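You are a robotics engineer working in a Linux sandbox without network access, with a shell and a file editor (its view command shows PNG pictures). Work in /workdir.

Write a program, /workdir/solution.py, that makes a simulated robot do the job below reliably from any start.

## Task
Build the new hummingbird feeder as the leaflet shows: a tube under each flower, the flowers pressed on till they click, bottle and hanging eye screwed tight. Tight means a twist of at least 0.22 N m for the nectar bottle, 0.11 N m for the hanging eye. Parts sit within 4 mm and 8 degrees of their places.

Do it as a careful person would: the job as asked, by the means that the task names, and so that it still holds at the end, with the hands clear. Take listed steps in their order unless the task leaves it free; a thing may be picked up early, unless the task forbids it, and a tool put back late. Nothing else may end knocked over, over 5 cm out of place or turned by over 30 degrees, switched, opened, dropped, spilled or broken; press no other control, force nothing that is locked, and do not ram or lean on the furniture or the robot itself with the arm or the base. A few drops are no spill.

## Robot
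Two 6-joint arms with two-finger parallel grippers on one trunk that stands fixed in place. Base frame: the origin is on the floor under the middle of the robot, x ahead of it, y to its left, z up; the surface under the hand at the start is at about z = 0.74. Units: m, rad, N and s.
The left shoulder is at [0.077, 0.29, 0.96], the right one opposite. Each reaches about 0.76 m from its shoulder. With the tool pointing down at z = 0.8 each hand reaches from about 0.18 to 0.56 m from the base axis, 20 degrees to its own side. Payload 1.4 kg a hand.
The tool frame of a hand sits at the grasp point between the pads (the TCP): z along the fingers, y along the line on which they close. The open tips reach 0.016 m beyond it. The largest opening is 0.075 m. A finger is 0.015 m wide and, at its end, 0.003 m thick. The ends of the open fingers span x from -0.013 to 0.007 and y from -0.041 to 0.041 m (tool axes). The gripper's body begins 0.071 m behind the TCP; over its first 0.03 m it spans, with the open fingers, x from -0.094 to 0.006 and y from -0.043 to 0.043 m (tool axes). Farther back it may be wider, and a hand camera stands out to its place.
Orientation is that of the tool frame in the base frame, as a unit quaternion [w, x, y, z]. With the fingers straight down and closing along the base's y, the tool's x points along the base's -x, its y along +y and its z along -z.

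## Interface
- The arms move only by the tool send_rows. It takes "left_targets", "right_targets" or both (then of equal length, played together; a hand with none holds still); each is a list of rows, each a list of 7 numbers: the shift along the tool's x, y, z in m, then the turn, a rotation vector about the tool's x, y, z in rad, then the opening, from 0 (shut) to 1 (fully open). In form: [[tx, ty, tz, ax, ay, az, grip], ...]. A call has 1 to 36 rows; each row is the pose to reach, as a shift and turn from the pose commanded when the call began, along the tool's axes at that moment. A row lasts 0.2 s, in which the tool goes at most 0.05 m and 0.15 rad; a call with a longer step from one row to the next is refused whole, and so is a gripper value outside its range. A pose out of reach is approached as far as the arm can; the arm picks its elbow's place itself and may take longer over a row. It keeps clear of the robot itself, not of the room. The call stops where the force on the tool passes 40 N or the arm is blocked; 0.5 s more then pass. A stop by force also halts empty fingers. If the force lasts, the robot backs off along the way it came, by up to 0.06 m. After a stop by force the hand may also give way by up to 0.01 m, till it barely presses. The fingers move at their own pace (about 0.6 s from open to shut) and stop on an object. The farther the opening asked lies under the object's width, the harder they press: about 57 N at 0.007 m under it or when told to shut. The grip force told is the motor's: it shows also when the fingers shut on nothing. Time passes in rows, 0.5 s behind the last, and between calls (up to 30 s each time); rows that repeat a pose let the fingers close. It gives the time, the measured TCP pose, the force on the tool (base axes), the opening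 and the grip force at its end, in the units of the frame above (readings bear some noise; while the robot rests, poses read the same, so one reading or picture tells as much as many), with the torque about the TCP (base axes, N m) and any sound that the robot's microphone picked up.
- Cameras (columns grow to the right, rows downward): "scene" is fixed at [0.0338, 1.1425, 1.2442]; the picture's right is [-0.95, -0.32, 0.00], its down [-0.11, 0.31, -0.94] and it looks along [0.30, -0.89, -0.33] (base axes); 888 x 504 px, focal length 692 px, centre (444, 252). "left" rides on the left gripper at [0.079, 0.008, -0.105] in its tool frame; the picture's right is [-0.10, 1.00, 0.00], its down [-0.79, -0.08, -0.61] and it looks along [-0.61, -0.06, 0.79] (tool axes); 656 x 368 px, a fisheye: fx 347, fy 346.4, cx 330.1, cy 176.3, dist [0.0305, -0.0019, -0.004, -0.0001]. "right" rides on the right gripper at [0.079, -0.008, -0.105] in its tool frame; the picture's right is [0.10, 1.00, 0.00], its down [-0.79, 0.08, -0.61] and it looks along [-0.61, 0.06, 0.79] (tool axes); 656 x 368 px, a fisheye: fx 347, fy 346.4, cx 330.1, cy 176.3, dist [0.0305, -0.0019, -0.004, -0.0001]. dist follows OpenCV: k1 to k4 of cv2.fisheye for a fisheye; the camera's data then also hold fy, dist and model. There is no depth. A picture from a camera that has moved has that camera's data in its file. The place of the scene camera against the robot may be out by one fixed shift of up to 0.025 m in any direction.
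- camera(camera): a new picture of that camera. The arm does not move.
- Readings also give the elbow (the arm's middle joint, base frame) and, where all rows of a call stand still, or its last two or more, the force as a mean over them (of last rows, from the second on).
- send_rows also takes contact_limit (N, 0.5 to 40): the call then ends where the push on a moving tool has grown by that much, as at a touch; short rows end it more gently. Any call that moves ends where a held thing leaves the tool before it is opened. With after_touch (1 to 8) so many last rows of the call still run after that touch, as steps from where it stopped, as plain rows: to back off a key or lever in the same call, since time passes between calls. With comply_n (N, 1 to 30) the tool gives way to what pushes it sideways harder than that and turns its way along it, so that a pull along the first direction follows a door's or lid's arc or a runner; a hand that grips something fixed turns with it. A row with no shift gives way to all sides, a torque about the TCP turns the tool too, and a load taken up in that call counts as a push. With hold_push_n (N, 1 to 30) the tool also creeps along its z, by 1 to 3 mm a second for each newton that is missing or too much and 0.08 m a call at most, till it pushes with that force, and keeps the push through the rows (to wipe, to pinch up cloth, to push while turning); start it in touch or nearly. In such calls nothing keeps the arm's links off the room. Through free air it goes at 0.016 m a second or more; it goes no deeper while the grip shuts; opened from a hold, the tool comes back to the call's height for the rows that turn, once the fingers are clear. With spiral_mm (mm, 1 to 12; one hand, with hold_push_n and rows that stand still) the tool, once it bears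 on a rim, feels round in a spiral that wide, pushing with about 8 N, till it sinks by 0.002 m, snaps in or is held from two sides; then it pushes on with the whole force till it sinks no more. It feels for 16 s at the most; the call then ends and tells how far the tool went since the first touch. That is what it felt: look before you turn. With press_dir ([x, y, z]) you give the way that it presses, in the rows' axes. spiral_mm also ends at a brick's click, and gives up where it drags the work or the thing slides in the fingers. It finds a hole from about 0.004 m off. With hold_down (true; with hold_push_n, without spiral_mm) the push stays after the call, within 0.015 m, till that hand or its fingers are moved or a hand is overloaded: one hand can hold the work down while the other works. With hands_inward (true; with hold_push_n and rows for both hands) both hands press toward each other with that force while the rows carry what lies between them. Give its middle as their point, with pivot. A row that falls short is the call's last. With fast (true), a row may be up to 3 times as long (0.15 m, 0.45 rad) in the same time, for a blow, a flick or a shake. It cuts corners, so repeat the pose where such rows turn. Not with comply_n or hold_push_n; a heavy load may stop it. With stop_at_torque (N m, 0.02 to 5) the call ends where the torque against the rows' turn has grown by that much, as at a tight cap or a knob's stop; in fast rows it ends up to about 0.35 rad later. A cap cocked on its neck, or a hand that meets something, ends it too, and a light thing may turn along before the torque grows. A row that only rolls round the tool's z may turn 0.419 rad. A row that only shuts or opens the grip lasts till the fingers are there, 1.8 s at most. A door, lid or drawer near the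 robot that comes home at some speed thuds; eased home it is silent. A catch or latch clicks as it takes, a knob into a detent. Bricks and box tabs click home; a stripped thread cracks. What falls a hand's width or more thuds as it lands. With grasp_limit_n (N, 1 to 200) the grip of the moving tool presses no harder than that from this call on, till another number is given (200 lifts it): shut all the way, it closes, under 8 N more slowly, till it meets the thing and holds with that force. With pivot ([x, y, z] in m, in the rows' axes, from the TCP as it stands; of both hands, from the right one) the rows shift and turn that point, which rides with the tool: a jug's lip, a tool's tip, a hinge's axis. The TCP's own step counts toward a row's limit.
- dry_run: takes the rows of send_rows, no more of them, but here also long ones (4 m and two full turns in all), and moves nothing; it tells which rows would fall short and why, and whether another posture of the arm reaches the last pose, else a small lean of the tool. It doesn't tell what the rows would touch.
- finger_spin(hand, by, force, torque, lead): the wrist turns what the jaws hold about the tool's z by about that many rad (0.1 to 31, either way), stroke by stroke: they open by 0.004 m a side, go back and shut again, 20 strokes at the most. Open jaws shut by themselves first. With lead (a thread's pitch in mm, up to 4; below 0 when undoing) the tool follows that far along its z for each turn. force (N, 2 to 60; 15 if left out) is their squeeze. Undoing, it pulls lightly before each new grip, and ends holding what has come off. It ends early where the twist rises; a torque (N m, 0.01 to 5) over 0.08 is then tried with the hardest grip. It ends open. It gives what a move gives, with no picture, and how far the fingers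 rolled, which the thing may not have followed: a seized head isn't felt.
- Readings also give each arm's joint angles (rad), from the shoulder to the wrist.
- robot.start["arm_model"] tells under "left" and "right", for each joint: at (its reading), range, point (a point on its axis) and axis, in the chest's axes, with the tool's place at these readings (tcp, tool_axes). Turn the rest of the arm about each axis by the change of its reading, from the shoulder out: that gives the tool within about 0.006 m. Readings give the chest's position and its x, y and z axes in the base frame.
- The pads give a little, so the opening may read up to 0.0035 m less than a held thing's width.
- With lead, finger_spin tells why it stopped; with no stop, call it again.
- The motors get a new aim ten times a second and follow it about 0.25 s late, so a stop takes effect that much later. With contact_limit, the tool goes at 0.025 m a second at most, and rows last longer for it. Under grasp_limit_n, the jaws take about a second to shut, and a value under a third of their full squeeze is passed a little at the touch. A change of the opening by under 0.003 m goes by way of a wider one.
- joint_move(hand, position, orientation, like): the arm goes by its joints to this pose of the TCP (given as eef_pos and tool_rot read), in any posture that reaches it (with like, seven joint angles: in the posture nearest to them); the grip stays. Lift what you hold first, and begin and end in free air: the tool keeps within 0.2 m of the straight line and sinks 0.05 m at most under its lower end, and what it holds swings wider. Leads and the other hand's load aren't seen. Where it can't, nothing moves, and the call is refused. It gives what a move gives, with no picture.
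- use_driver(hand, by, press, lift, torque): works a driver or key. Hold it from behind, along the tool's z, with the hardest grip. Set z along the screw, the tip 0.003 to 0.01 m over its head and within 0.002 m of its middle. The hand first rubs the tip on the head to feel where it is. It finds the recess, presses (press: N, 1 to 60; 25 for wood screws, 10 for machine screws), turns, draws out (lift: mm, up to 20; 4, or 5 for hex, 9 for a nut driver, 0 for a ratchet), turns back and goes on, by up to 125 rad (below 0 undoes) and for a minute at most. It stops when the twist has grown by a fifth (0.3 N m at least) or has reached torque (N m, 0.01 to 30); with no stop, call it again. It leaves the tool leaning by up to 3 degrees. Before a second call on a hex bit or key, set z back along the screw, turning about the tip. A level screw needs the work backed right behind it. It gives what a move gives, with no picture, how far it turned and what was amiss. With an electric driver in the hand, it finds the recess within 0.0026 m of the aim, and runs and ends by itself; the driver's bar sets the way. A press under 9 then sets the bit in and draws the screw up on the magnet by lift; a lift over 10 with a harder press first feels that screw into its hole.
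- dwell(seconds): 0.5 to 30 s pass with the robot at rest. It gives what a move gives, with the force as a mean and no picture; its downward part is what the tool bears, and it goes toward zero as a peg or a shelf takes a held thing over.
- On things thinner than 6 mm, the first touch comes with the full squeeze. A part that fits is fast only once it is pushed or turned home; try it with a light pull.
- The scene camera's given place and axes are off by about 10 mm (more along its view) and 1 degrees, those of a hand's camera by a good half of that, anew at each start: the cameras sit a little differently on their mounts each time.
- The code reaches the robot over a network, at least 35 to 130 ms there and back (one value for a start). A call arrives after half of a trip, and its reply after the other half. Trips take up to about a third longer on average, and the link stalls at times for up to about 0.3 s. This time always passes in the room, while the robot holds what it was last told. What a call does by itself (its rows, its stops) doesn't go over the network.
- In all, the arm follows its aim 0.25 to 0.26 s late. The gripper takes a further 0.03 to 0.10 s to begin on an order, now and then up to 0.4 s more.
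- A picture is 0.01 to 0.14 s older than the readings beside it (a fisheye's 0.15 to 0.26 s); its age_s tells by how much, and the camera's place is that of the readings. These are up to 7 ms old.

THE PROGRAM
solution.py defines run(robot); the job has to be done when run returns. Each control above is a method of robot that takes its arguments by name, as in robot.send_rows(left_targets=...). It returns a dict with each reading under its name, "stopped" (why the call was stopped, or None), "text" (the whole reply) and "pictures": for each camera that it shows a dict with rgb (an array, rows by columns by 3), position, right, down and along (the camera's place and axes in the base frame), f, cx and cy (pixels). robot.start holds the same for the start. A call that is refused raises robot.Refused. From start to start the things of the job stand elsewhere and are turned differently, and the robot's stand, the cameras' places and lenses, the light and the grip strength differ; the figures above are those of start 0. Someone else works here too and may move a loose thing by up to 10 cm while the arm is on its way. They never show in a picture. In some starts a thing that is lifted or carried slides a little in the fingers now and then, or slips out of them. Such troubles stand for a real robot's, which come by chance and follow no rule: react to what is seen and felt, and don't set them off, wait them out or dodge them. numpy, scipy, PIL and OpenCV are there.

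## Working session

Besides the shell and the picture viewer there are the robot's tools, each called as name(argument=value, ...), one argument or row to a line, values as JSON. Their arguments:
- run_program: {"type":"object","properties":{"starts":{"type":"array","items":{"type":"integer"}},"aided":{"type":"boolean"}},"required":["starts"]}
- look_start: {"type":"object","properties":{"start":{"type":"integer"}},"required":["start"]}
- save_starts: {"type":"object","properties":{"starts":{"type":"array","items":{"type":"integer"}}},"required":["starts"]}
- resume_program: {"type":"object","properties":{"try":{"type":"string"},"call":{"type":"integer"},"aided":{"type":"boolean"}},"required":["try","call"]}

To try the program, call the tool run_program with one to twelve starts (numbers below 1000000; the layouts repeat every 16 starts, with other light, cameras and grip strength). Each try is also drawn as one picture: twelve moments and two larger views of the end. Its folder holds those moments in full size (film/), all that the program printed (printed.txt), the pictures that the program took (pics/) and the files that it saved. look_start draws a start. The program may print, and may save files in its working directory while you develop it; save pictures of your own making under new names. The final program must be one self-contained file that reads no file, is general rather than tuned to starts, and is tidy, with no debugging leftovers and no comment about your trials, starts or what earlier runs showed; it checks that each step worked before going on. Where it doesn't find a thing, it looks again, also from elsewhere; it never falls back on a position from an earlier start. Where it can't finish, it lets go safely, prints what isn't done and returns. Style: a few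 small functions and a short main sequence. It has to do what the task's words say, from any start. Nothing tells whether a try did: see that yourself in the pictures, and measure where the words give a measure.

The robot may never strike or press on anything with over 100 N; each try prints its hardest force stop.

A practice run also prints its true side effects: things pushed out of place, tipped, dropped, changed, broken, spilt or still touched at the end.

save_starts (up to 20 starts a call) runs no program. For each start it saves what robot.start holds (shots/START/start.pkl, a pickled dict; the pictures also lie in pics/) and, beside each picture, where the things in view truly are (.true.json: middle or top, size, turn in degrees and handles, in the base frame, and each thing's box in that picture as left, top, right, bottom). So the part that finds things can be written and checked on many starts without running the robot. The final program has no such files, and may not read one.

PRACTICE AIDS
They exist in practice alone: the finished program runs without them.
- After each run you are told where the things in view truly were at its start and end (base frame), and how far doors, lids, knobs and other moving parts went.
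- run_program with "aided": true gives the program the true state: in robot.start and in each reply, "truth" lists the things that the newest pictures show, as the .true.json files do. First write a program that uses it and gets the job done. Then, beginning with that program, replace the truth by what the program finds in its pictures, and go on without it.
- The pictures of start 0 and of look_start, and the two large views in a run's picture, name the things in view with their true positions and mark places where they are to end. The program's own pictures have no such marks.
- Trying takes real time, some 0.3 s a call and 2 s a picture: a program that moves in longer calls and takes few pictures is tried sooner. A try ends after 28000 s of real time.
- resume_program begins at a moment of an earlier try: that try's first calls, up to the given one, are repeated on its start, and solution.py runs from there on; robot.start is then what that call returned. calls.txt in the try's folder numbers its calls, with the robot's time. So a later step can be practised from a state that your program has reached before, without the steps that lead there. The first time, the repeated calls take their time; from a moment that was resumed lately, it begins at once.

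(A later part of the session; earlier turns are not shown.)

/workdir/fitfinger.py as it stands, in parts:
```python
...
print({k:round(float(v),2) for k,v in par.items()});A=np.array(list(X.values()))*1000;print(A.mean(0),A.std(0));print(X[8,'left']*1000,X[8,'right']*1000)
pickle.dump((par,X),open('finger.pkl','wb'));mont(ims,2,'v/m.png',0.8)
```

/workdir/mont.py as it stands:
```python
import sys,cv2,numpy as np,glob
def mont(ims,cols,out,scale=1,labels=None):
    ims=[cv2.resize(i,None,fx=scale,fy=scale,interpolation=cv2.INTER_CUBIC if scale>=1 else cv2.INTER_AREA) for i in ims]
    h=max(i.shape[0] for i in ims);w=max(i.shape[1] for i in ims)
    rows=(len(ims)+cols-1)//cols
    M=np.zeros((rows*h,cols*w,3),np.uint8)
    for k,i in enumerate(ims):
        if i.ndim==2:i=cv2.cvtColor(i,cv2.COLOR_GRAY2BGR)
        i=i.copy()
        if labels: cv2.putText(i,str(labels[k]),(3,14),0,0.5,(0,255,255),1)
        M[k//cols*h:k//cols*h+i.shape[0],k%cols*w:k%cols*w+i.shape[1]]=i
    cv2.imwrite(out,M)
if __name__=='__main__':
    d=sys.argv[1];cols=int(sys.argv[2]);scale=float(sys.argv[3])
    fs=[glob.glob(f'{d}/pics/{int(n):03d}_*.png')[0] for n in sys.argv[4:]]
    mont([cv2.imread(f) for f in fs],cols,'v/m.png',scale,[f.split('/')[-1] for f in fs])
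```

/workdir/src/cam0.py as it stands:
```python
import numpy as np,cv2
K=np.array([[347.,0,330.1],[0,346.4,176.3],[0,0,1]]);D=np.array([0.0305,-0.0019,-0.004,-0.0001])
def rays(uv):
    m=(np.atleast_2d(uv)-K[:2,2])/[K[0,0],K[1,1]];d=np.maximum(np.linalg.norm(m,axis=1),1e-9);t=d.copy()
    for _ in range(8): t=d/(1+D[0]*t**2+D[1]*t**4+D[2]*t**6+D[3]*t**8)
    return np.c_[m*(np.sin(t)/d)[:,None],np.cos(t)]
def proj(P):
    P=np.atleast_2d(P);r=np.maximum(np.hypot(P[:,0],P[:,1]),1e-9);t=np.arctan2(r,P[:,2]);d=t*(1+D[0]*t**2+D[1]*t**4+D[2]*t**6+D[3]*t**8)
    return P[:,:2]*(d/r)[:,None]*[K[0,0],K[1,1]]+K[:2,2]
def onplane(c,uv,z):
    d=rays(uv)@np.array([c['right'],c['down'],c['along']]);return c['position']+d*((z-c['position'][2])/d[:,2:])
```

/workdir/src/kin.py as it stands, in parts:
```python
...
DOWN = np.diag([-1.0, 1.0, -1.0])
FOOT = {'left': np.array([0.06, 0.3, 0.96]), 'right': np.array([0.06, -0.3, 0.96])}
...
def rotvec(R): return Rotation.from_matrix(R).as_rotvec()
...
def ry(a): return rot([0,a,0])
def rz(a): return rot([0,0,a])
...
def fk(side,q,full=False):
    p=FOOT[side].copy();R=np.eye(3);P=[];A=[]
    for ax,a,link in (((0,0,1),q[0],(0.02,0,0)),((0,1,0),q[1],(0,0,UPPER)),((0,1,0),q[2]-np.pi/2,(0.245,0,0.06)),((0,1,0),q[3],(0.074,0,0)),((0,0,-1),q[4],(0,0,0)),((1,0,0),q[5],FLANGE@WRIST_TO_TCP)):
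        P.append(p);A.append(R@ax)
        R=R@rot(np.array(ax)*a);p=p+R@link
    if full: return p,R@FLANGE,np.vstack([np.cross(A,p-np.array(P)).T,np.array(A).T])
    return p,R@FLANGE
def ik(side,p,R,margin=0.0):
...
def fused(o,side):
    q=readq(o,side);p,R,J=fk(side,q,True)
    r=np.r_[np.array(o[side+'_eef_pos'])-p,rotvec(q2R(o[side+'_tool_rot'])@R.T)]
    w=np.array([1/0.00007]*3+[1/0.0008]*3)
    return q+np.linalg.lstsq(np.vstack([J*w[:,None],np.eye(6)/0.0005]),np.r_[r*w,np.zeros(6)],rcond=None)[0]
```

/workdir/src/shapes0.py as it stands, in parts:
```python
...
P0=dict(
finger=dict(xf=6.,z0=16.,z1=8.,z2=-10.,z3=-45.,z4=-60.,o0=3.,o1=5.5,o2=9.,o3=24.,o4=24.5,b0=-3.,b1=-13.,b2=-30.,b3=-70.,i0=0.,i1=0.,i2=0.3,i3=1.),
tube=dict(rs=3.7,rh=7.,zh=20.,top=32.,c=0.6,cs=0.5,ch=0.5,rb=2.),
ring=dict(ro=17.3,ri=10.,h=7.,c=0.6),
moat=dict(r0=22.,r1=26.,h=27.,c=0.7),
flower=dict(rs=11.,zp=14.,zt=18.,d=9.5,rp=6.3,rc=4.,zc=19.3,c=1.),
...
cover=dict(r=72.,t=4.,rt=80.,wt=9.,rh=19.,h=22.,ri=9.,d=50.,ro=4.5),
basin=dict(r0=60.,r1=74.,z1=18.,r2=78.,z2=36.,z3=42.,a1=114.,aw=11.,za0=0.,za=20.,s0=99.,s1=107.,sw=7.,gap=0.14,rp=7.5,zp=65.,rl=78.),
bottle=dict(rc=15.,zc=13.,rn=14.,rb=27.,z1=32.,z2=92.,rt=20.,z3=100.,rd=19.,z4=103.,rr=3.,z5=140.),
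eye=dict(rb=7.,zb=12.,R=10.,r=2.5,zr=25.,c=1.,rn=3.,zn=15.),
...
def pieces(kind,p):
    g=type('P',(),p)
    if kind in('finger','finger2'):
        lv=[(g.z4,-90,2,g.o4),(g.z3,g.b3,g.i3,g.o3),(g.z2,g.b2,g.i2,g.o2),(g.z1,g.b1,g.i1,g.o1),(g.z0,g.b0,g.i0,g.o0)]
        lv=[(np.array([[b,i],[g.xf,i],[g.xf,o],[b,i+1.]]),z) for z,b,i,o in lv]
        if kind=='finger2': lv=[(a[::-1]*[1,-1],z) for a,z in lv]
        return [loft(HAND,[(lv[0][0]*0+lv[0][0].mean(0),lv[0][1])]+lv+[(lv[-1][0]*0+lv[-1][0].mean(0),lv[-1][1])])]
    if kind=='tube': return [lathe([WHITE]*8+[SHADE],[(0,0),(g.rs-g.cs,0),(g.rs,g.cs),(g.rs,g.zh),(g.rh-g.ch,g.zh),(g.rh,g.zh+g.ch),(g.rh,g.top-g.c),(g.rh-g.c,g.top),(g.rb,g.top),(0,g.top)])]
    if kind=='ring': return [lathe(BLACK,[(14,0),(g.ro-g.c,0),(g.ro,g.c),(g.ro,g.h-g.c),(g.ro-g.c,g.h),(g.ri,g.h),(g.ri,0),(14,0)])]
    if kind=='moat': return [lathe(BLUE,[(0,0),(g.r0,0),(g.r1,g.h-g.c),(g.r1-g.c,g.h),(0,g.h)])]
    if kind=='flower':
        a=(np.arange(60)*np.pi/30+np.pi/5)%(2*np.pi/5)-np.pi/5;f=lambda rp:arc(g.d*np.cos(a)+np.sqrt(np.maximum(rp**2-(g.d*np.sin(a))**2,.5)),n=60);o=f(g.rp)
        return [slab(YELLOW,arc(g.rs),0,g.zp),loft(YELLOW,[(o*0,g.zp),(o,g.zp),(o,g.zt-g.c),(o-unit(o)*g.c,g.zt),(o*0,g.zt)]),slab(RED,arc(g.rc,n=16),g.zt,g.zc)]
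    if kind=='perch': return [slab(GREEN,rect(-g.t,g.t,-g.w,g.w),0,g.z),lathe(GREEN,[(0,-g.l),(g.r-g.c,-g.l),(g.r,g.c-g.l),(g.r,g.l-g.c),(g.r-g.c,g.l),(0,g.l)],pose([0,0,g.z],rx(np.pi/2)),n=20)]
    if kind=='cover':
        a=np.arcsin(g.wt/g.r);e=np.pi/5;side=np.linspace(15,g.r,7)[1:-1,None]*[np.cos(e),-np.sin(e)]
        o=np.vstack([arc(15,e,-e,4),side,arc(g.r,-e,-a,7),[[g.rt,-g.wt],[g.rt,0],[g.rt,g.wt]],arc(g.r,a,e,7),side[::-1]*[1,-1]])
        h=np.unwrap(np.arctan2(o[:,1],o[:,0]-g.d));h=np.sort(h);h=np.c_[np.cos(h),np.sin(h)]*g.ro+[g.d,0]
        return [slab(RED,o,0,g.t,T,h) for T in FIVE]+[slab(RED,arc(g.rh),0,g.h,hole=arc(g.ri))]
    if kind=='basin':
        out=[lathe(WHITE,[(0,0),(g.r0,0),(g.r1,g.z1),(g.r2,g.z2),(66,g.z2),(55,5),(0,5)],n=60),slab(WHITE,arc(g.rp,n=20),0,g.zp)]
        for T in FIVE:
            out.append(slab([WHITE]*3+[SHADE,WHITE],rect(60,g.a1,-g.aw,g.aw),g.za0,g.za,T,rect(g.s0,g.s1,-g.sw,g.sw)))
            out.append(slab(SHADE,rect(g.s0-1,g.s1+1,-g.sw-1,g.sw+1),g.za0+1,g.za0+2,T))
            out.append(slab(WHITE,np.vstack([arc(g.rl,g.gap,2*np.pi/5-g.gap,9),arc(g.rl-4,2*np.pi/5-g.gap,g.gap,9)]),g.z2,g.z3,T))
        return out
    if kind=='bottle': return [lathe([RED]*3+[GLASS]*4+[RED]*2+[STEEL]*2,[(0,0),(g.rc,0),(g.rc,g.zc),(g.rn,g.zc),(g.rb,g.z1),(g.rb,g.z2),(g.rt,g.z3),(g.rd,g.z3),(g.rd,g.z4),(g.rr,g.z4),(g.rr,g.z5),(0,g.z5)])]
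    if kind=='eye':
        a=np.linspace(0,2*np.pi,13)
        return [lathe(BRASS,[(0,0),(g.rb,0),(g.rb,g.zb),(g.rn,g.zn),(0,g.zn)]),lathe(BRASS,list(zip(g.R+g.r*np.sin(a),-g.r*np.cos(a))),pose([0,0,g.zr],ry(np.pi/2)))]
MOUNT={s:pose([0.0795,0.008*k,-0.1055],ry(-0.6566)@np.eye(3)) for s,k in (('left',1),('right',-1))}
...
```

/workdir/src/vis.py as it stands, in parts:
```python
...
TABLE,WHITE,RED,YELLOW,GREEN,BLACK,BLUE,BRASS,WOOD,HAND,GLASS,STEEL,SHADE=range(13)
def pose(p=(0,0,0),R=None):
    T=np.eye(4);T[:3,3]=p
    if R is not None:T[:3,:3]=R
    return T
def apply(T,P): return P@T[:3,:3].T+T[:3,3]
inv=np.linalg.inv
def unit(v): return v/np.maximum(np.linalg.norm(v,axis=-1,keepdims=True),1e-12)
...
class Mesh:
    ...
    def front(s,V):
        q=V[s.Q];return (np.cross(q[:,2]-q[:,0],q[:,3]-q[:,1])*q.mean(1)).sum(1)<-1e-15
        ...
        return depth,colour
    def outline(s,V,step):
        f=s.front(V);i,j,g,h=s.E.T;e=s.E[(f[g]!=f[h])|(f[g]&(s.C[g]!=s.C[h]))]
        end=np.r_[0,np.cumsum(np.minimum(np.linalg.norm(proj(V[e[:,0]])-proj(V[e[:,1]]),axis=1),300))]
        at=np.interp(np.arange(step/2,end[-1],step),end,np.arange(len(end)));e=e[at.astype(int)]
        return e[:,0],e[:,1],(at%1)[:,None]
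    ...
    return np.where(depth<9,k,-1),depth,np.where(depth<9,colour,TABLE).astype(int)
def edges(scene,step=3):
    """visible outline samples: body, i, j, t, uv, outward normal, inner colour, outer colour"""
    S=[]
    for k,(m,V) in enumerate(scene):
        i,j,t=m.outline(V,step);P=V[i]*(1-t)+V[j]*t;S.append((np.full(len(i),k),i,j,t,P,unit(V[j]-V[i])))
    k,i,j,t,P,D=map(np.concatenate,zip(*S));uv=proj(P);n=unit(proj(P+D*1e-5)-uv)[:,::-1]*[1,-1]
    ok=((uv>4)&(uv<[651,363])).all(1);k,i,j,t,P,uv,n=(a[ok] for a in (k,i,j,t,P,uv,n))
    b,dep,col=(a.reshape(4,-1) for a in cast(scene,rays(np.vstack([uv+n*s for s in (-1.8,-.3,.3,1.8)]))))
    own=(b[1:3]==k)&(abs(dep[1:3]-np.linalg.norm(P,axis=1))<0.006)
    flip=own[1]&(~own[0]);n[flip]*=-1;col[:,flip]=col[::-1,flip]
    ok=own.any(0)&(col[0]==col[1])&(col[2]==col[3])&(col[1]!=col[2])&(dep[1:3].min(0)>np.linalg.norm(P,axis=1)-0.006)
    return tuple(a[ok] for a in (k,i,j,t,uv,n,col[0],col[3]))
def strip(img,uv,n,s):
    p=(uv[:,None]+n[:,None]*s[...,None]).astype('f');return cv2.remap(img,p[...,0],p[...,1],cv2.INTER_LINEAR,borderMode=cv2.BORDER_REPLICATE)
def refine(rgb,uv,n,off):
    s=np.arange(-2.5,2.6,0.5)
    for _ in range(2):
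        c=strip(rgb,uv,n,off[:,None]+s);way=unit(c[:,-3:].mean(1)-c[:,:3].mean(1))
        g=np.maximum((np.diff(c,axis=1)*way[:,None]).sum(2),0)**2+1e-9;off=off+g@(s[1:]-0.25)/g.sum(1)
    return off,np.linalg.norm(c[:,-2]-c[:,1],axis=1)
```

View /workdir/v/m.png

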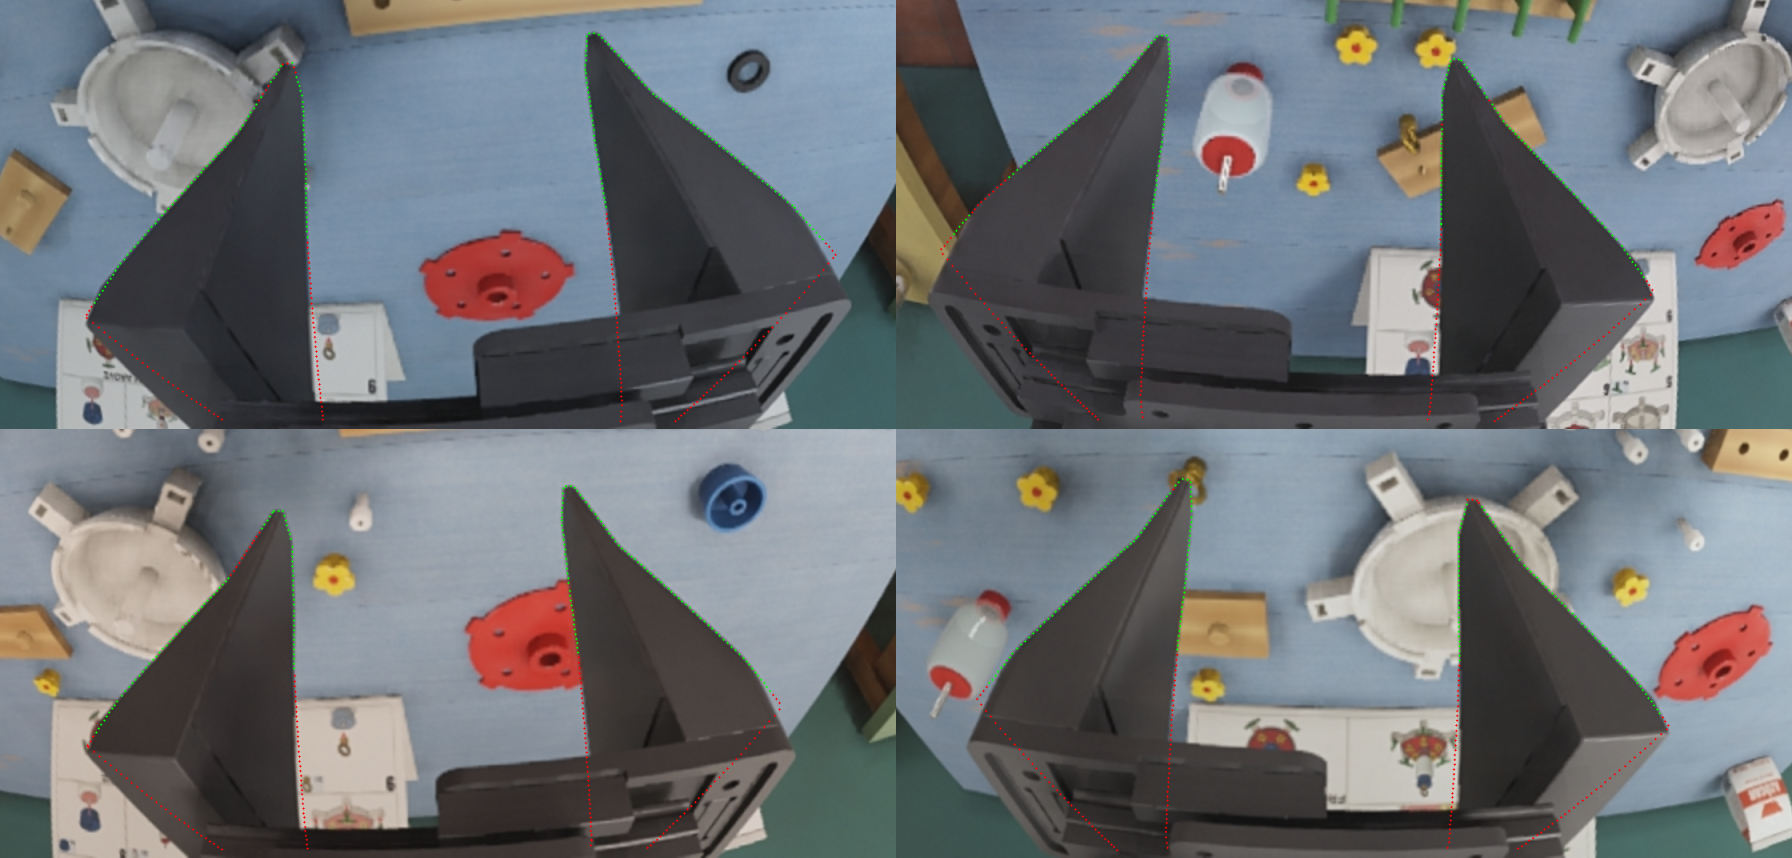

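```bash
cd /workdir && cat > fitlib.py <<'E'
import sys;sys.path.insert(0,'src')
from shapes0 import *
from cam0 import onplane
from mont import *
import pickle,json,os
from scipy.optimize import least_squares
np.set_printoptions(precision=2,suppress=True,linewidth=200)
PAR=pickle.load(open('par.pkl','rb')) if os.path.exists('par.pkl') else {}
PAR={k:{n:PAR.get(k,{}).get(n,v) for n,v in p.items()} for k,p in P0.items()}
PAR['finger'],FX=pickle.load(open('finger.pkl','rb'));PAR['finger2']=PAR['finger']
def classes(rgb):
    f=cv2.GaussianBlur(rgb,(0,0),0.6);h,s,v=cv2.cvtColor(f,cv2.COLOR_RGB2HSV).transpose(2,0,1).astype(int)
    m=np.zeros(rgb.shape[:2]+(13,),'f');r,g,b=f.transpose(2,0,1).astype(int)
    m[...,TABLE]=(h>90)&(h<120)&(s>35)&(s<125)&(v>60);m[...,WHITE]=(s<35)&(v>95);m[...,RED]=((h<8)|(h>170))&(s>100)
    m[...,YELLOW]=(h>18)&(h<35)&(s>110);m[...,GREEN]=(h>38)&(h<80)&(s>50);m[...,BLACK]=(v<100)&(b-r<14)&(r-b<20);m[...,BLUE]=(h>98)&(h<120)&(s>=125)
    m[...,BRASS]=(h>18)&(h<35)&(s>110);m[...,HAND]=m[...,BLACK];m[...,GLASS]=(s<45)&(v>140);m[...,STEEL]=s<35;m[...,SHADE]=(v<140)&(s<60);m[...,WOOD]=(h>8)&(h<=18)&(s>60)
    return m
def measure(pic,uv,n,ci,co,rng):
    s=np.arange(-rng-3,rng+3.1,0.5);sc=np.zeros((len(uv),len(s)))
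    for c in set(ci)|set(co):
        for cc,sg in ((ci,1),(co,-1)):
            m=cc==c
            if m.any(): sc[m]+=sg*(0.5 if sg<0 else 1)*strip(np.ascontiguousarray(pic['cls'][...,c]).astype('f'),uv[m],n[m],np.tile(s,(m.sum(),1)))
    ker=np.r_[np.ones(6),0,-np.ones(6)]/6;q=np.lib.stride_tricks.sliding_window_view(sc,13,1)@ker-abs(s[6:-6])*0.02
    off,con=refine(pic['rgb'].astype('f'),uv,n,s[6:-6][q.argmax(1)]);return off,(q.max(1)>0.45)&(con>14)
def delta(x): return pose(x[:3],rot(x[3:6]))
def bundle(pics,bodies,fitkinds,rngs,camsd=(0.01,0.03),step=3,fixed=()):
    # bodies: dict(kind,T,sd(6),only=set of pic idx or None); pics: dict(rgb,T(cam),hand(tool in cam),w)
    names=[(k,n) for k in fitkinds for n in PAR[k] if (k,n) not in fixed];nb=len(names)+1;nc=nb+6*len(bodies);N=nc+6*len(pics);X=np.zeros(N)
    sd=np.r_[[0.1 if n=='gap' else 1 if n in('c','cs','ch') else 3. for k,n in names],0.01,np.concatenate([b['sd'] for b in bodies]),np.tile(np.repeat(camsd,3),len(pics))]
    B0=[b['T'].copy() for b in bodies];C0=[p['T'].copy() for p in pics]
    for rng in rngs:
        M={k:Mesh(pieces(k,PAR[k])) for k in PAR};dV={(k,n):(Mesh(pieces(k,{**PAR[k],n:PAR[k][n]+0.01})).V-M[k].V) for k,n in names}
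        H=np.diag(1/sd**2);G=-X/sd**2;res={}
        for a,p in enumerate(pics):
            Ti=inv(p['T']);use=[b for b in range(len(bodies)) if bodies[b].get('only') is None or p['id'] in bodies[b]['only']]
            scene=[(M[bodies[b]['kind']],apply(Ti@bodies[b]['T'],M[bodies[b]['kind']].V)) for b in use]
            keep=[x for x in range(len(use)) if unit(scene[x][1])[:,2].max()>0.45];use=[use[x] for x in keep];scene=[scene[x] for x in keep]
            scene+=[(M[n],apply(p['hand'],M[n].V*[1,1.04,1]+[0,sg*(p['w']/2-.0005),0])) for n,sg in (('finger',1),('finger2',-1))]
            k,i,j,t,uv,n,ci,co=edges(scene,step);m=(k<len(use))&(co!=HAND)&(uv[:,1]<270);k,i,j,t,uv,n,ci,co=(x[m] for x in (k,i,j,t,uv,n,ci,co))
            c0=uv-[330.1,176.3];uv2=uv+c0*X[nb-1]
            p['uv']=uv2;p['ok']=np.zeros(len(uv),bool)
            if not len(uv): continue
            off,ok=measure(p,uv2,n,ci,co,rng);p['ok']=ok;J=np.zeros((len(k),N));J[:,nb-1]=(c0*n).sum(1)
            for x,b in enumerate(use):
                m=k==x;kind=bodies[b]['kind'];T=bodies[b]['T']
                if not m.any(): continue
                at=lambda V:V[i[m]]*(1-t[m])+V[j[m]]*t[m];P=at(M[kind].V);d=lambda T,P:((proj(apply(T,P))-uv[m])*n[m]).sum(1)
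                for c,key in enumerate(names):
                    if key[0]==kind: J[m,c]=d(Ti@T,P+at(dV[key]))/0.01
                for c in range(6):
                    e=delta(np.eye(6)[c]*1e-5);J[m,nb+6*b+c]=d(Ti@T@e,P)/1e-5;J[m,nc+6*a+c]=d(inv(e)@Ti@T,P)/1e-5
                res.setdefault(kind,[]).extend(off[m&ok])
            sg=max(0.5,rng/4);w=ok/(1+(off/sg)**2)/sg**2/2;H+=J.T@(J*w[:,None]);G+=J.T@(off*w)
        dx=np.linalg.solve(H,G);X+=dx
        for c,(k,n) in enumerate(names): PAR[k][n]+=dx[c]
        for b in range(len(bodies)): bodies[b]['T']=B0[b]@delta(X[nb+6*b:])
        for a,p in enumerate(pics): p['T']=C0[a]@delta(X[nc+6*a:])
    S=np.sqrt(np.diag(inv(H)))
    for a,p in enumerate(pics): p['sd']=S[nc+6*a:][:6]
    print('f',X[nb-1].round(4),{k:(len(v),float(np.median(np.abs(v)).round(2))) for k,v in res.items() if len(v)})
    for k in fitkinds: print(k,' '.join('%s=%.2f%s'%(n,PAR[k][n],'?' if S[c]>0.3 else '') for c,(kk,n) in enumerate(names) if kk==k))
def overlay(p,sc=2,centre=None,size=None):
    im=cv2.resize(p['rgb'][:,:,::-1],None,fx=sc,fy=sc,interpolation=cv2.INTER_CUBIC)
    for u,o in zip(p['uv'],p['ok']): cv2.circle(im,tuple(((u+.5)*sc-.5).round().astype(int)),1,(0,255,0) if o else (255,0,255),-1)
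    if centre is not None:
        c=proj(apply(inv(p['T']),np.array([centre])))[0]*sc;im=cv2.getRectSubPix(im,(int(size[0]*sc),int(size[1]*sc)),tuple(map(float,c.round())))
    return im[::-1,::-1]
def loadpics(f,start,ids=None):
    L=pickle.load(open(f,'rb'));out=[]
    for a,l in enumerate(L):
        if ids is not None and a not in ids: continue
        s=l['side'];q=fused(l['o'],s);Mt=MOUNT[s]@delta(FX[start,s])
        out.append(dict(id=a,tag=l['tag'],side=s,rgb=l['cam']['rgb'],cls=classes(l['cam']['rgb']).astype(np.uint8),q=q,qc=l['qc'],hand=inv(Mt),w=l['o'][s+'_width'],T=pose(*fk(s,q))@Mt))
    return out
def coarse(pics,bodies):
    col=dict(tube=WHITE,ring=BLACK,moat=BLUE,cover=RED,basin=WHITE,flower=YELLOW,perch=GREEN)
    pts=[(col[b['kind']],apply(b['T'],Mesh(pieces(b['kind'],PAR[b['kind']])).V[::23])) for b in bodies if b['kind'] in col]
    for p in pics:
        blk=p['cls'][...,BLACK];nn,lab,st,_=cv2.connectedComponentsWithStats(blk);p['dt']={}
        for c in set(col.values()):
            m=p['cls'][...,c] if c!=BLACK else blk*(st[lab,4]<4000);p['dt'][c]=cv2.distanceTransform(1-cv2.morphologyEx(m.astype(np.uint8),cv2.MORPH_OPEN,np.ones((3,3))),cv2.DIST_L2,5)
    def f(x,p):
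        T=inv(pose(*fk(p['side'],p['q']+x))@inv(p['hand']));r=[]
        for c,P in pts:
            uv=proj(apply(T,P)).astype('f');u0=proj(apply(inv(p['T']),P));ok=((u0>30)&(u0<[626,260])).all(1)
            r.append(cv2.remap(p['dt'][c],uv[:,:1],uv[:,1:],cv2.INTER_LINEAR,borderMode=cv2.BORDER_REPLICATE)[:,0]*ok)
        return np.concatenate(r)
    x=least_squares(lambda x:np.concatenate([f(x-1,p) for p in pics]+[(x-1)*100]),np.ones(6),loss='cauchy',f_scale=6,diff_step=2e-3).x-1;print('offsets',x*1000)
    for p in pics:
        y=least_squares(lambda y:np.r_[f(x+y-1,p),np.repeat(y-1,10)*300],np.ones(6),loss='cauchy',f_scale=4,diff_step=2e-3).x-1
        p['T']=pose(*fk(p['side'],p['q']+x+y))@inv(p['hand'])
FLAT=lambda xy,yaw=0.1:np.array([xy,xy,1e-6,1e-6,1e-6,yaw])
def truth(start,kinds):
    out=[]
    for t in json.load(open(f'shots/{start}/pics/000_scene.true.json'))['things']:
        k=t['name'].split()[-1]
        if k in kinds: out.append(dict(kind=k,T=pose(t['centre'][:2]+[t['foot_top_z'][0]],rz(np.radians(t['yaw']))),sd=FLAT(0.01 if k in('basin','cover') else 0.002 if k=='flower' else 0.0003,0.1 if k in('basin','cover','flower','perch') else 1e-6)))
    return out
E
cat > fit1.py <<'E'
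from fitlib import *
pics=loadpics('runs/005_start8/log.pkl',8,[0]+list(range(5,24))+list(range(25,32)))
bodies=truth(8,('basin','cover','tube','ring','moat'))
bodies[0]['T']=bodies[0]['T']@pose([-0.008,0,0]);bodies[1]['T']=bodies[1]['T']@pose([0,-0.004,0],rz(np.pi/2))
bodies[0]['T']=pose([0.355,0.036,0.74],rz(np.radians(-81+180)))@pose([-0.008,0,0])
coarse(pics,bodies)
bundle(pics,bodies,[],(14,12,10,8))
bundle(pics,bodies,['tube','ring','moat','cover','basin'],(12,10,8,6,4,3,3))
pickle.dump((pics,bodies,PAR),open('f1.pkl','wb'))
mont([overlay(p,1.4) for p in pics if p['id'] in (5,6,7,10)],2,'v/m.png')
E
time python3 fit1.py
```

```text
offsets [  1.14  -8.93   9.49 -14.2   -7.04 -64.6 ]
f -0.0098 {'basin': (1079, 2.1), 'cover': (3646, 0.41), 'tube': (1749, 0.69), 'ring': (1392, 0.93), 'moat': (1002, 1.1)}
f -0.0047 {'basin': (1010, 0.48), 'cover': (3762, 0.25), 'tube': (1688, 0.25), 'ring': (1425, 0.18), 'moat': (983, 0.47)}
tube rs=4.46 rh=7.17 zh=21.17? top=31.64 c=0.78 cs=2.29 ch=0.30? rb=1.66
ring ro=18.04 ri=10.22 h=6.11 c=0.14
moat r0=21.90 r1=25.76 h=22.74 c=0.17?
cover r=71.41 t=3.88 rt=79.37 wt=9.61 rh=19.00? h=20.26? ri=10.58 d=50.26 ro=5.02
basin r0=55.34? r1=73.18? z1=14.45? r2=78.08 z2=33.18? z3=34.89? a1=112.71? aw=12.81? za0=4.46? za=14.05? s0=96.62? s1=104.82? sw=2.02? gap=0.12 rp=9.13 zp=64.07? rl=77.75
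real	0m11.801s
user	0m19.176s
sys	0m2.131s
```

View /workdir/v/m.png

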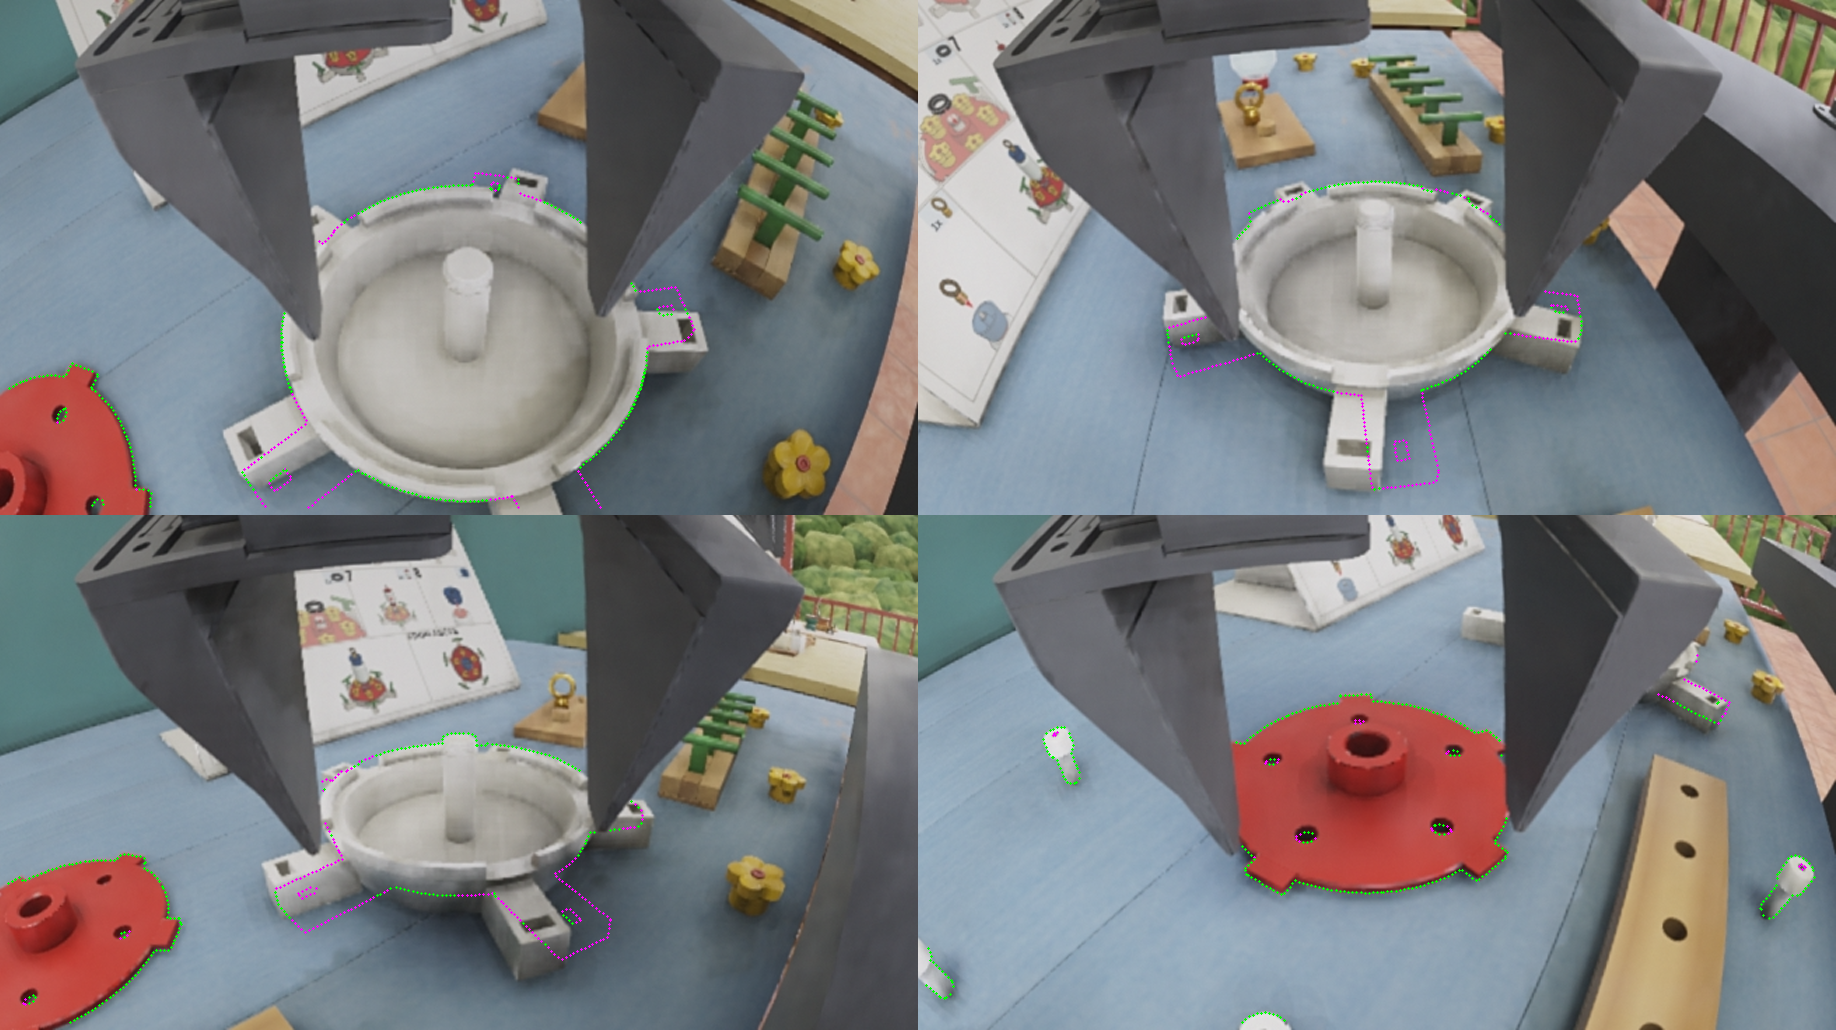

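```bash
cd /workdir && python3 - <<'E'
import re
s=open('src/vis.py').read()
s=s.replace("""    def outline(s,V,step):
        f=s.front(V);i,j,g,h=s.E.T;e=s.E[(f[g]!=f[h])|(f[g]&(s.C[g]!=s.C[h]))]""","""    def outline(s,V,step,inner=False):
        q=s.V[s.Q];N=unit(np.cross(q[:,2]-q[:,0],q[:,3]-q[:,1]))
        f=s.front(V);i,j,g,h=s.E.T;e=s.E[(f[g]!=f[h])|(f[g]&((s.C[g]!=s.C[h])|(inner&((N[g]*N[h]).sum(1)<0.5))))]""")
s=s.replace("def edges(scene,step=3):","def edges(scene,step=3,inner=False):").replace("m.outline(V,step)","m.outline(V,step,inner)").replace("&(col[1]!=col[2])&","&((col[1]!=col[2])|inner)&")
open('src/vis.py','w').write(s)
s=open('fitlib.py').read()
s=s.replace("step=3,fixed=()):","step=3,fixed=(),inner=False):").replace("edges(scene,step)","edges(scene,step,inner)")
s=s.replace("""    off,con=refine(pic['rgb'].astype('f'),uv,n,s[6:-6][q.argmax(1)])""","""    same=ci==co
    if same.any():
        c=strip(pic['rgb'].astype('f'),uv[same],n[same],np.tile(s,(same.sum(),1)));q[same]=np.linalg.norm(c[:,8:-4]-c[:,4:-8],axis=2)/30*(1-abs(s[6:-6])*0.08)
    off,con=refine(pic['rgb'].astype('f'),uv,n,s[6:-6][q.argmax(1)])""").replace("/sg**2/2;","/sg**2/2*np.where(ci==co,0.3,1);")
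open('fitlib.py','w').write(s)
s=open('src/shapes0.py').read()
s=s.replace("moat=dict(r0=22.,r1=26.,h=27.,c=0.7)","moat=dict(r0=22.,r1=26.,h=23.,ri=23.,ro=6.5,rb=4.,ht=26.)").replace("(g.r1,g.h-g.c),(g.r1-g.c,g.h),(0,g.h)]","(g.r1,g.h),(g.ri,g.h),(19,3),(g.ro,3),(g.ro,g.ht),(g.rb,g.ht),(g.rb,1),(0,1)]")
s=s.replace("rs=3.7,rh=7.,zh=20.,top=32.,c=0.6,cs=0.5","rs=4.2,rh=7.,zh=20.,top=32.,c=0.6,cs=1.")
s=s.replace("r0=60.,r1=74.,z1=18.,r2=78.,z2=36.,z3=42.,a1=114.,aw=11.,za0=0.,za=20.,s0=99.,s1=107.,sw=7.,gap=0.14,rp=7.5,zp=65.,rl=78.","r0=60.,r1=73.,z1=15.,r2=78.,z2=30.,z3=35.,a1=112.,aw=11.,za0=0.,za=22.,s0=99.,s1=106.,sw=7.,gap=0.16,rp=9.,zp=65.,rl=78.,ri=73.,rw=66.").replace("(66,g.z2)","(g.rw,g.z2)").replace("g.rl-4","g.ri")
open('src/shapes0.py','w').write(s)
E
cat > fit1.py <<'E'
from fitlib import *
pics=loadpics('runs/005_start8/log.pkl',8,[0]+list(range(5,24))+list(range(25,32)))
p2=loadpics('runs/005_start8/log.pkl',8,[32,37,38,39,40,41,42,43,44,45,46,47,48,57,58,59,60])
bodies=truth(8,('basin','cover','tube','ring','moat','perch','flower'))
for b in bodies:
    if b['kind']=='perch': b['only']=set(range(43));b['sd']=FLAT(0.0003,0.01)
bodies[1]['T']=bodies[1]['T']@pose([0,-0.004,0],rz(np.pi/2))
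bodies[0]['T']=pose([0.355,0.036,0.74],rz(np.radians(-81+180-16)))@pose([-0.005,0,0])
coarse(pics,bodies);coarse(p2[:7]+p2[-4:],bodies);pics+=p2[:7]+p2[-4:]
bodies=[b for b in bodies if b['kind']!='flower']
bundle(pics,bodies,[],(14,12,10,8))
K=['tube','ring','moat','cover','basin','perch']
bundle(pics,bodies,K,(10,8,6,4,3,3))
bundle(pics,bodies,K,(5,4,4,3,3,2,2),inner=True)
pickle.dump((pics,bodies,PAR),open('f1.pkl','wb'))
P={p['id']:p for p in pics};B={b['kind']:b['T'][:3,3]+[0,0,.015] for b in bodies}
mont([overlay(P[i],2.2,B[k],(280,200)) for i,k in((5,'basin'),(7,'basin'),(9,'cover'))]+[overlay(P[i],4.4,B[k],(140,100)) for i,k in((28,'moat'),(18,'tube'),(42,'perch'))],3,'v/m.png')
for p in pics:
    T=p['T']@p['hand'];pp,R,J=fk(p['side'],p['q'],True);e=np.r_[T[:3,3]-pp,rotvec(T[:3,:3]@R.T)]
    if p['id']%2: print(p['id'],(e[:3]*1000).round(1),np.degrees(e[3:]).round(1),(np.linalg.solve(J,e)*1000).round(),((p['qc']-p['q'])*1000).round(),(p['sd'][[0,3]]*1000).round(1))
print([(b['kind'],b['T'][:2,3]*1000,np.degrees(rotvec(b['T'][:3,:3]))[2].round(1)) for b in bodies[:2]])
E
time python3 fit1.py
```

```text
offsets [  4.38  -3.9    5.66 -12.66  -4.66 -62.79]
offsets [-1.05 -0.61  0.15  1.85 11.07 -2.37]
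f -0.0014 {'basin': (3733, 0.61), 'cover': (3726, 0.39), 'perch': (2239, 0.41), 'tube': (1863, 0.48), 'ring': (1402, 0.88), 'moat': (979, 0.55)}
f -0.0024 {'basin': (3799, 0.24), 'cover': (3841, 0.26), 'perch': (2182, 0.25), 'tube': (1765, 0.24), 'ring': (1439, 0.18), 'moat': (988, 0.46)}
tube rs=4.45 rh=7.16 zh=21.14? top=31.64 c=0.78 cs=2.21 ch=0.35? rb=1.66
ring ro=18.03 ri=10.21 h=6.08 c=0.13
moat r0=21.88 r1=25.74 h=22.57 ri=23.00? ro=6.50? rb=4.00? ht=26.00?
cover r=71.29 t=3.90 rt=79.25 wt=9.62 rh=19.00? h=20.42? ri=10.58 d=50.19 ro=5.00
basin r0=52.03? r1=72.58 z1=13.02? r2=77.93 z2=27.26 z3=34.38 a1=112.72 aw=10.86 za0=0.20 za=20.88 s0=100.50 s1=107.41 sw=6.49 gap=0.16 rp=9.09 zp=64.16 rl=77.94 ri=72.73? rw=66.00?
perch r=3.80 l=28.10 t=2.34 w=6.20 z=36.83 c=1.14
f -0.0015 {'basin': (13382, 0.51), 'cover': (7080, 0.37), 'perch': (2943, 0.32), 'tube': (2073, 0.26), 'ring': (1693, 0.2), 'moat': (2979, 0.41)}
tube rs=4.47 rh=7.18 zh=19.73 top=31.58 c=0.79 cs=2.15 ch=1.79 rb=1.66
ring ro=18.04 ri=10.24 h=6.00 c=0.10
moat r0=22.06 r1=25.74 h=23.43 ri=22.29 ro=6.91 rb=3.66 ht=26.31
cover r=71.37 t=3.58 rt=79.26 wt=9.72 rh=18.78 h=20.47 ri=10.41 d=50.15 ro=4.93
basin r0=46.01? r1=72.57 z1=12.96 r2=77.96 z2=26.97 z3=33.76 a1=112.70 aw=10.93 za0=-0.14 za=20.51 s0=100.41 s1=107.34 sw=6.51 gap=0.16 rp=8.99 zp=63.55 rl=78.02 ri=75.11 rw=65.80
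perch r=3.79 l=28.10 t=2.54 w=6.13 z=36.51 c=1.17
5 [-0.8  0.5 -1.2] [ 0.3 -0.7  3.9] [  2.  -8.  16. -15. -13. -66.] [ -4.  17.  17. -13. -12.   9.] [0.2 1. ]
7 [-1.   1.2 -0.9] [-0.9  0.6  3.5] [  5.  -7.  11.  -8. -10. -58.] [ -4. -18.  18. -16. -11. -10.] [0.2 0.7]
9 [ 0.4 -1.1  0.3] [ 0.5 -0.7  3.7] [  0.  -8.  10. -12. -10. -64.] [  4.  21.  13. -16.  13.  10.] [0.2 0.8]
11 [ 0.4 -0.  -1.9] [ 1.2 -2.1  3.4] [  5. -13.  22. -31.  -4. -61.] [ -2.  26. -23.  18. -11. -12.] [0.2 1.5]
13 [ 2.7 -0.7 -1.8] [ 1.7 -0.8  3.1] [ -1. -10.  14. -23. -15. -63.] [ 17. -23.  38. -21.  22.  -7.] [0.3 1.5]
15 [ 1.9 -1.2  0.2] [ 0.5 -0.6  3.6] [  0.  -5.   5. -10.  -6. -63.] [ 21.  -5.  51. -46.  31.  14.] [0.2 1.3]
17 [ 2.8  0.2 -2.1] [ 1.7 -0.9  3.3] [  6.   8. -11.  -8.  -2. -59.] [  7. -14.  33. -24.  -3.  -1.] [0.3 2.2]
19 [ 3.6  1.3 -1.1] [ 1.4 -0.1  3.2] [  3.  -4.   2. -14.  -8. -57.] [ 27. -15.  34. -18.  30.   4.] [0.4 2.4]
21 [ 2.4 -0.8  0. ] [ 0.6 -0.4  3.6] [  0.  -2.   1.  -8.  -6. -63.] [ 23.  -1.  49. -50.  29.  17.] [0.3 1.4]
23 [ 2.4  0.3 -1.9] [ 1.8 -1.   3.4] [  6.  -0.  -1. -16.   0. -58.] [ 10.  -8.  32. -23.   2.  -0.] [0.3 1.9]
25 [ 3.9  2.  -1.9] [1.5 0.1 3.1] [  3.   0.  -1. -14.  -7. -56.] [  52. -112.  152.  -95.   55.   13.] [0.4 2. ]
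27 [ 2.9 -1.  -1. ] [ 0.5 -0.5  3.5] [  1.   1.  -0.  -9.  -1. -61.] [  39. -104.  185. -138.   49.   13.] [0.3 1.6]
29 [ 0.7 -0.5 -0.2] [-1.1 -1.   3.7] [  7.  -1.   4.  -9.   0. -63.] [  28. -108.  143. -135.   21.  -30.] [0.2 1. ]
31 [ 2.5  2.3 -0.8] [ 0.5 -0.7  3.8] [  6.  -3.   6. -11.  -2. -60.] [  25. -121.  102.  -49.   23.  -41.] [0.3 1.7]
37 [ 0.4 -1.5 -0.2] [-0.9  0.4  0.8] [ 5.  9. -8.  7. 14. -8.] [  6.  12.  13. -16.  -5.  12.] [0.3 1.8]
39 [ 2.3 -0.6 -0.9] [-0.5  0.1  1.3] [  9.  12. -17.   6.  14.  -8.] [ -6.  21. -19.  23. -20. -15.] [0.3 1.6]
41 [ 4.2 -0.1  0.1] [-0.  -0.   0.8] [  4.  14. -26.  11.   6.  -8.] [ 152. -509.  512. -293.  139.  -30.] [0.5 3.4]
57 [ 3.7 -2.8 -1.7] [-0.9 -0.2  1. ] [ -1.  16. -22.  12.  20. -13.] [ 397.  -81.  -68. -142.  221.  243.] [0.3 1.9]
59 [ 1.7 -1.1 -3.1] [-1.1  0.2  1. ] [  7.  23. -14.   5.  16. -14.] [ 541.  -82.   60. -329.  333.  236.] [0.4 1.5]
[('basin', array([347.76,  34.83]), np.float64(80.9)), ('cover', array([421.52, 263.87]), np.float64(91.5))]
real	0m38.220s
user	1m3.634s
sys	0m6.386s
```

View /workdir/v/m.png

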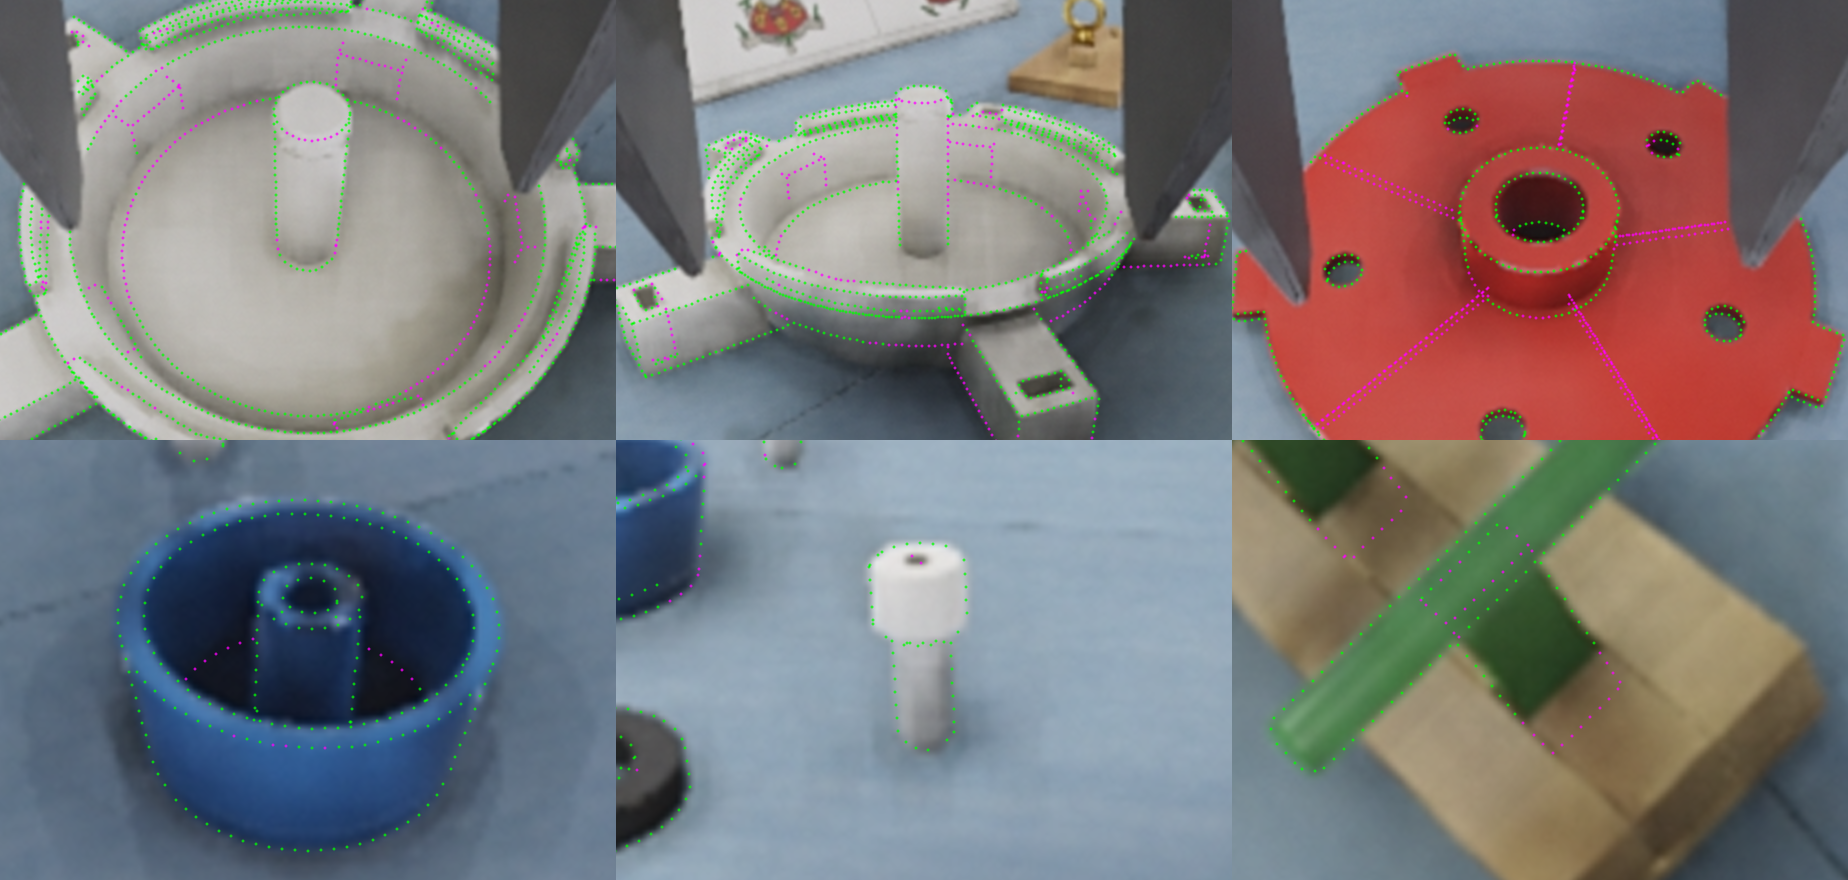

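```bash
cd /workdir && python3 -c "
import pickle;pickle.dump(pickle.load(open('f1.pkl','rb'))[2],open('par.pkl','wb'))"
cat > solution.py <<'E'
import sys;sys.path.insert(0,'/workdir/src')
from kin import *
import pickle,time
LOG=[]
def run(robot):
    q={s:fused(robot.start,s) for s in FOOT}
    def log(s,o,c): LOG.append(dict(tag='survey',side=s,cam=c,qc=q[s].copy(),o={k:v for k,v in o.items() if k!='pictures'}))
    for s in FOOT: log(s,robot.start,robot.start['pictures'][s])
    def go(s,x,y,z,yaw,tilt):
        k=1 if s=='right' else -1
        q1=ik(s,[x,y*k,z],rz(yaw*k)@ry(-tilt)@DOWN);p0,R0=fk(s,q[s]);n=int(abs(q1-q[s]).sum()/0.13)+2;rows=[]
        n=min(n,34)
        for i in range(n+2):
            p,R=fk(s,q[s]+(q1-q[s])*min(1,(i+1)/n));rows.append([*(R0.T@(p-p0)),*rotvec(R0.T@R),0.1])
        o=robot.send_rows(**{s+'_targets':rows});q[s]=q1
        if 'reach' in o['text'] or o['stopped']: print(o['text'])
        return o
    park=(0.27,-0.48,0.97,0.9,0)
    for s in FOOT:
        o=go(s,*park);log(s,o,robot.camera(camera=s)['pictures'][s])
    for s in FOOT:
        for v in ((0.30,-0.18,0.96,1.4,0),(0.42,-0.14,0.97,0.3,0.2),(0.36,-0.24,0.96,-1.2,0),(0.43,-0.36,0.97,0,0.2)):
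            o=go(s,*v);log(s,o,robot.camera(camera=s)['pictures'][s])
        go(s,*park)
    pickle.dump(LOG,open('log.pkl','wb'))
E
(for i in $(seq 40); do top -bn1 | head -12 | tail -10; sleep 5; done > top.log 2>&1 &)
```

```text
(no output)
```

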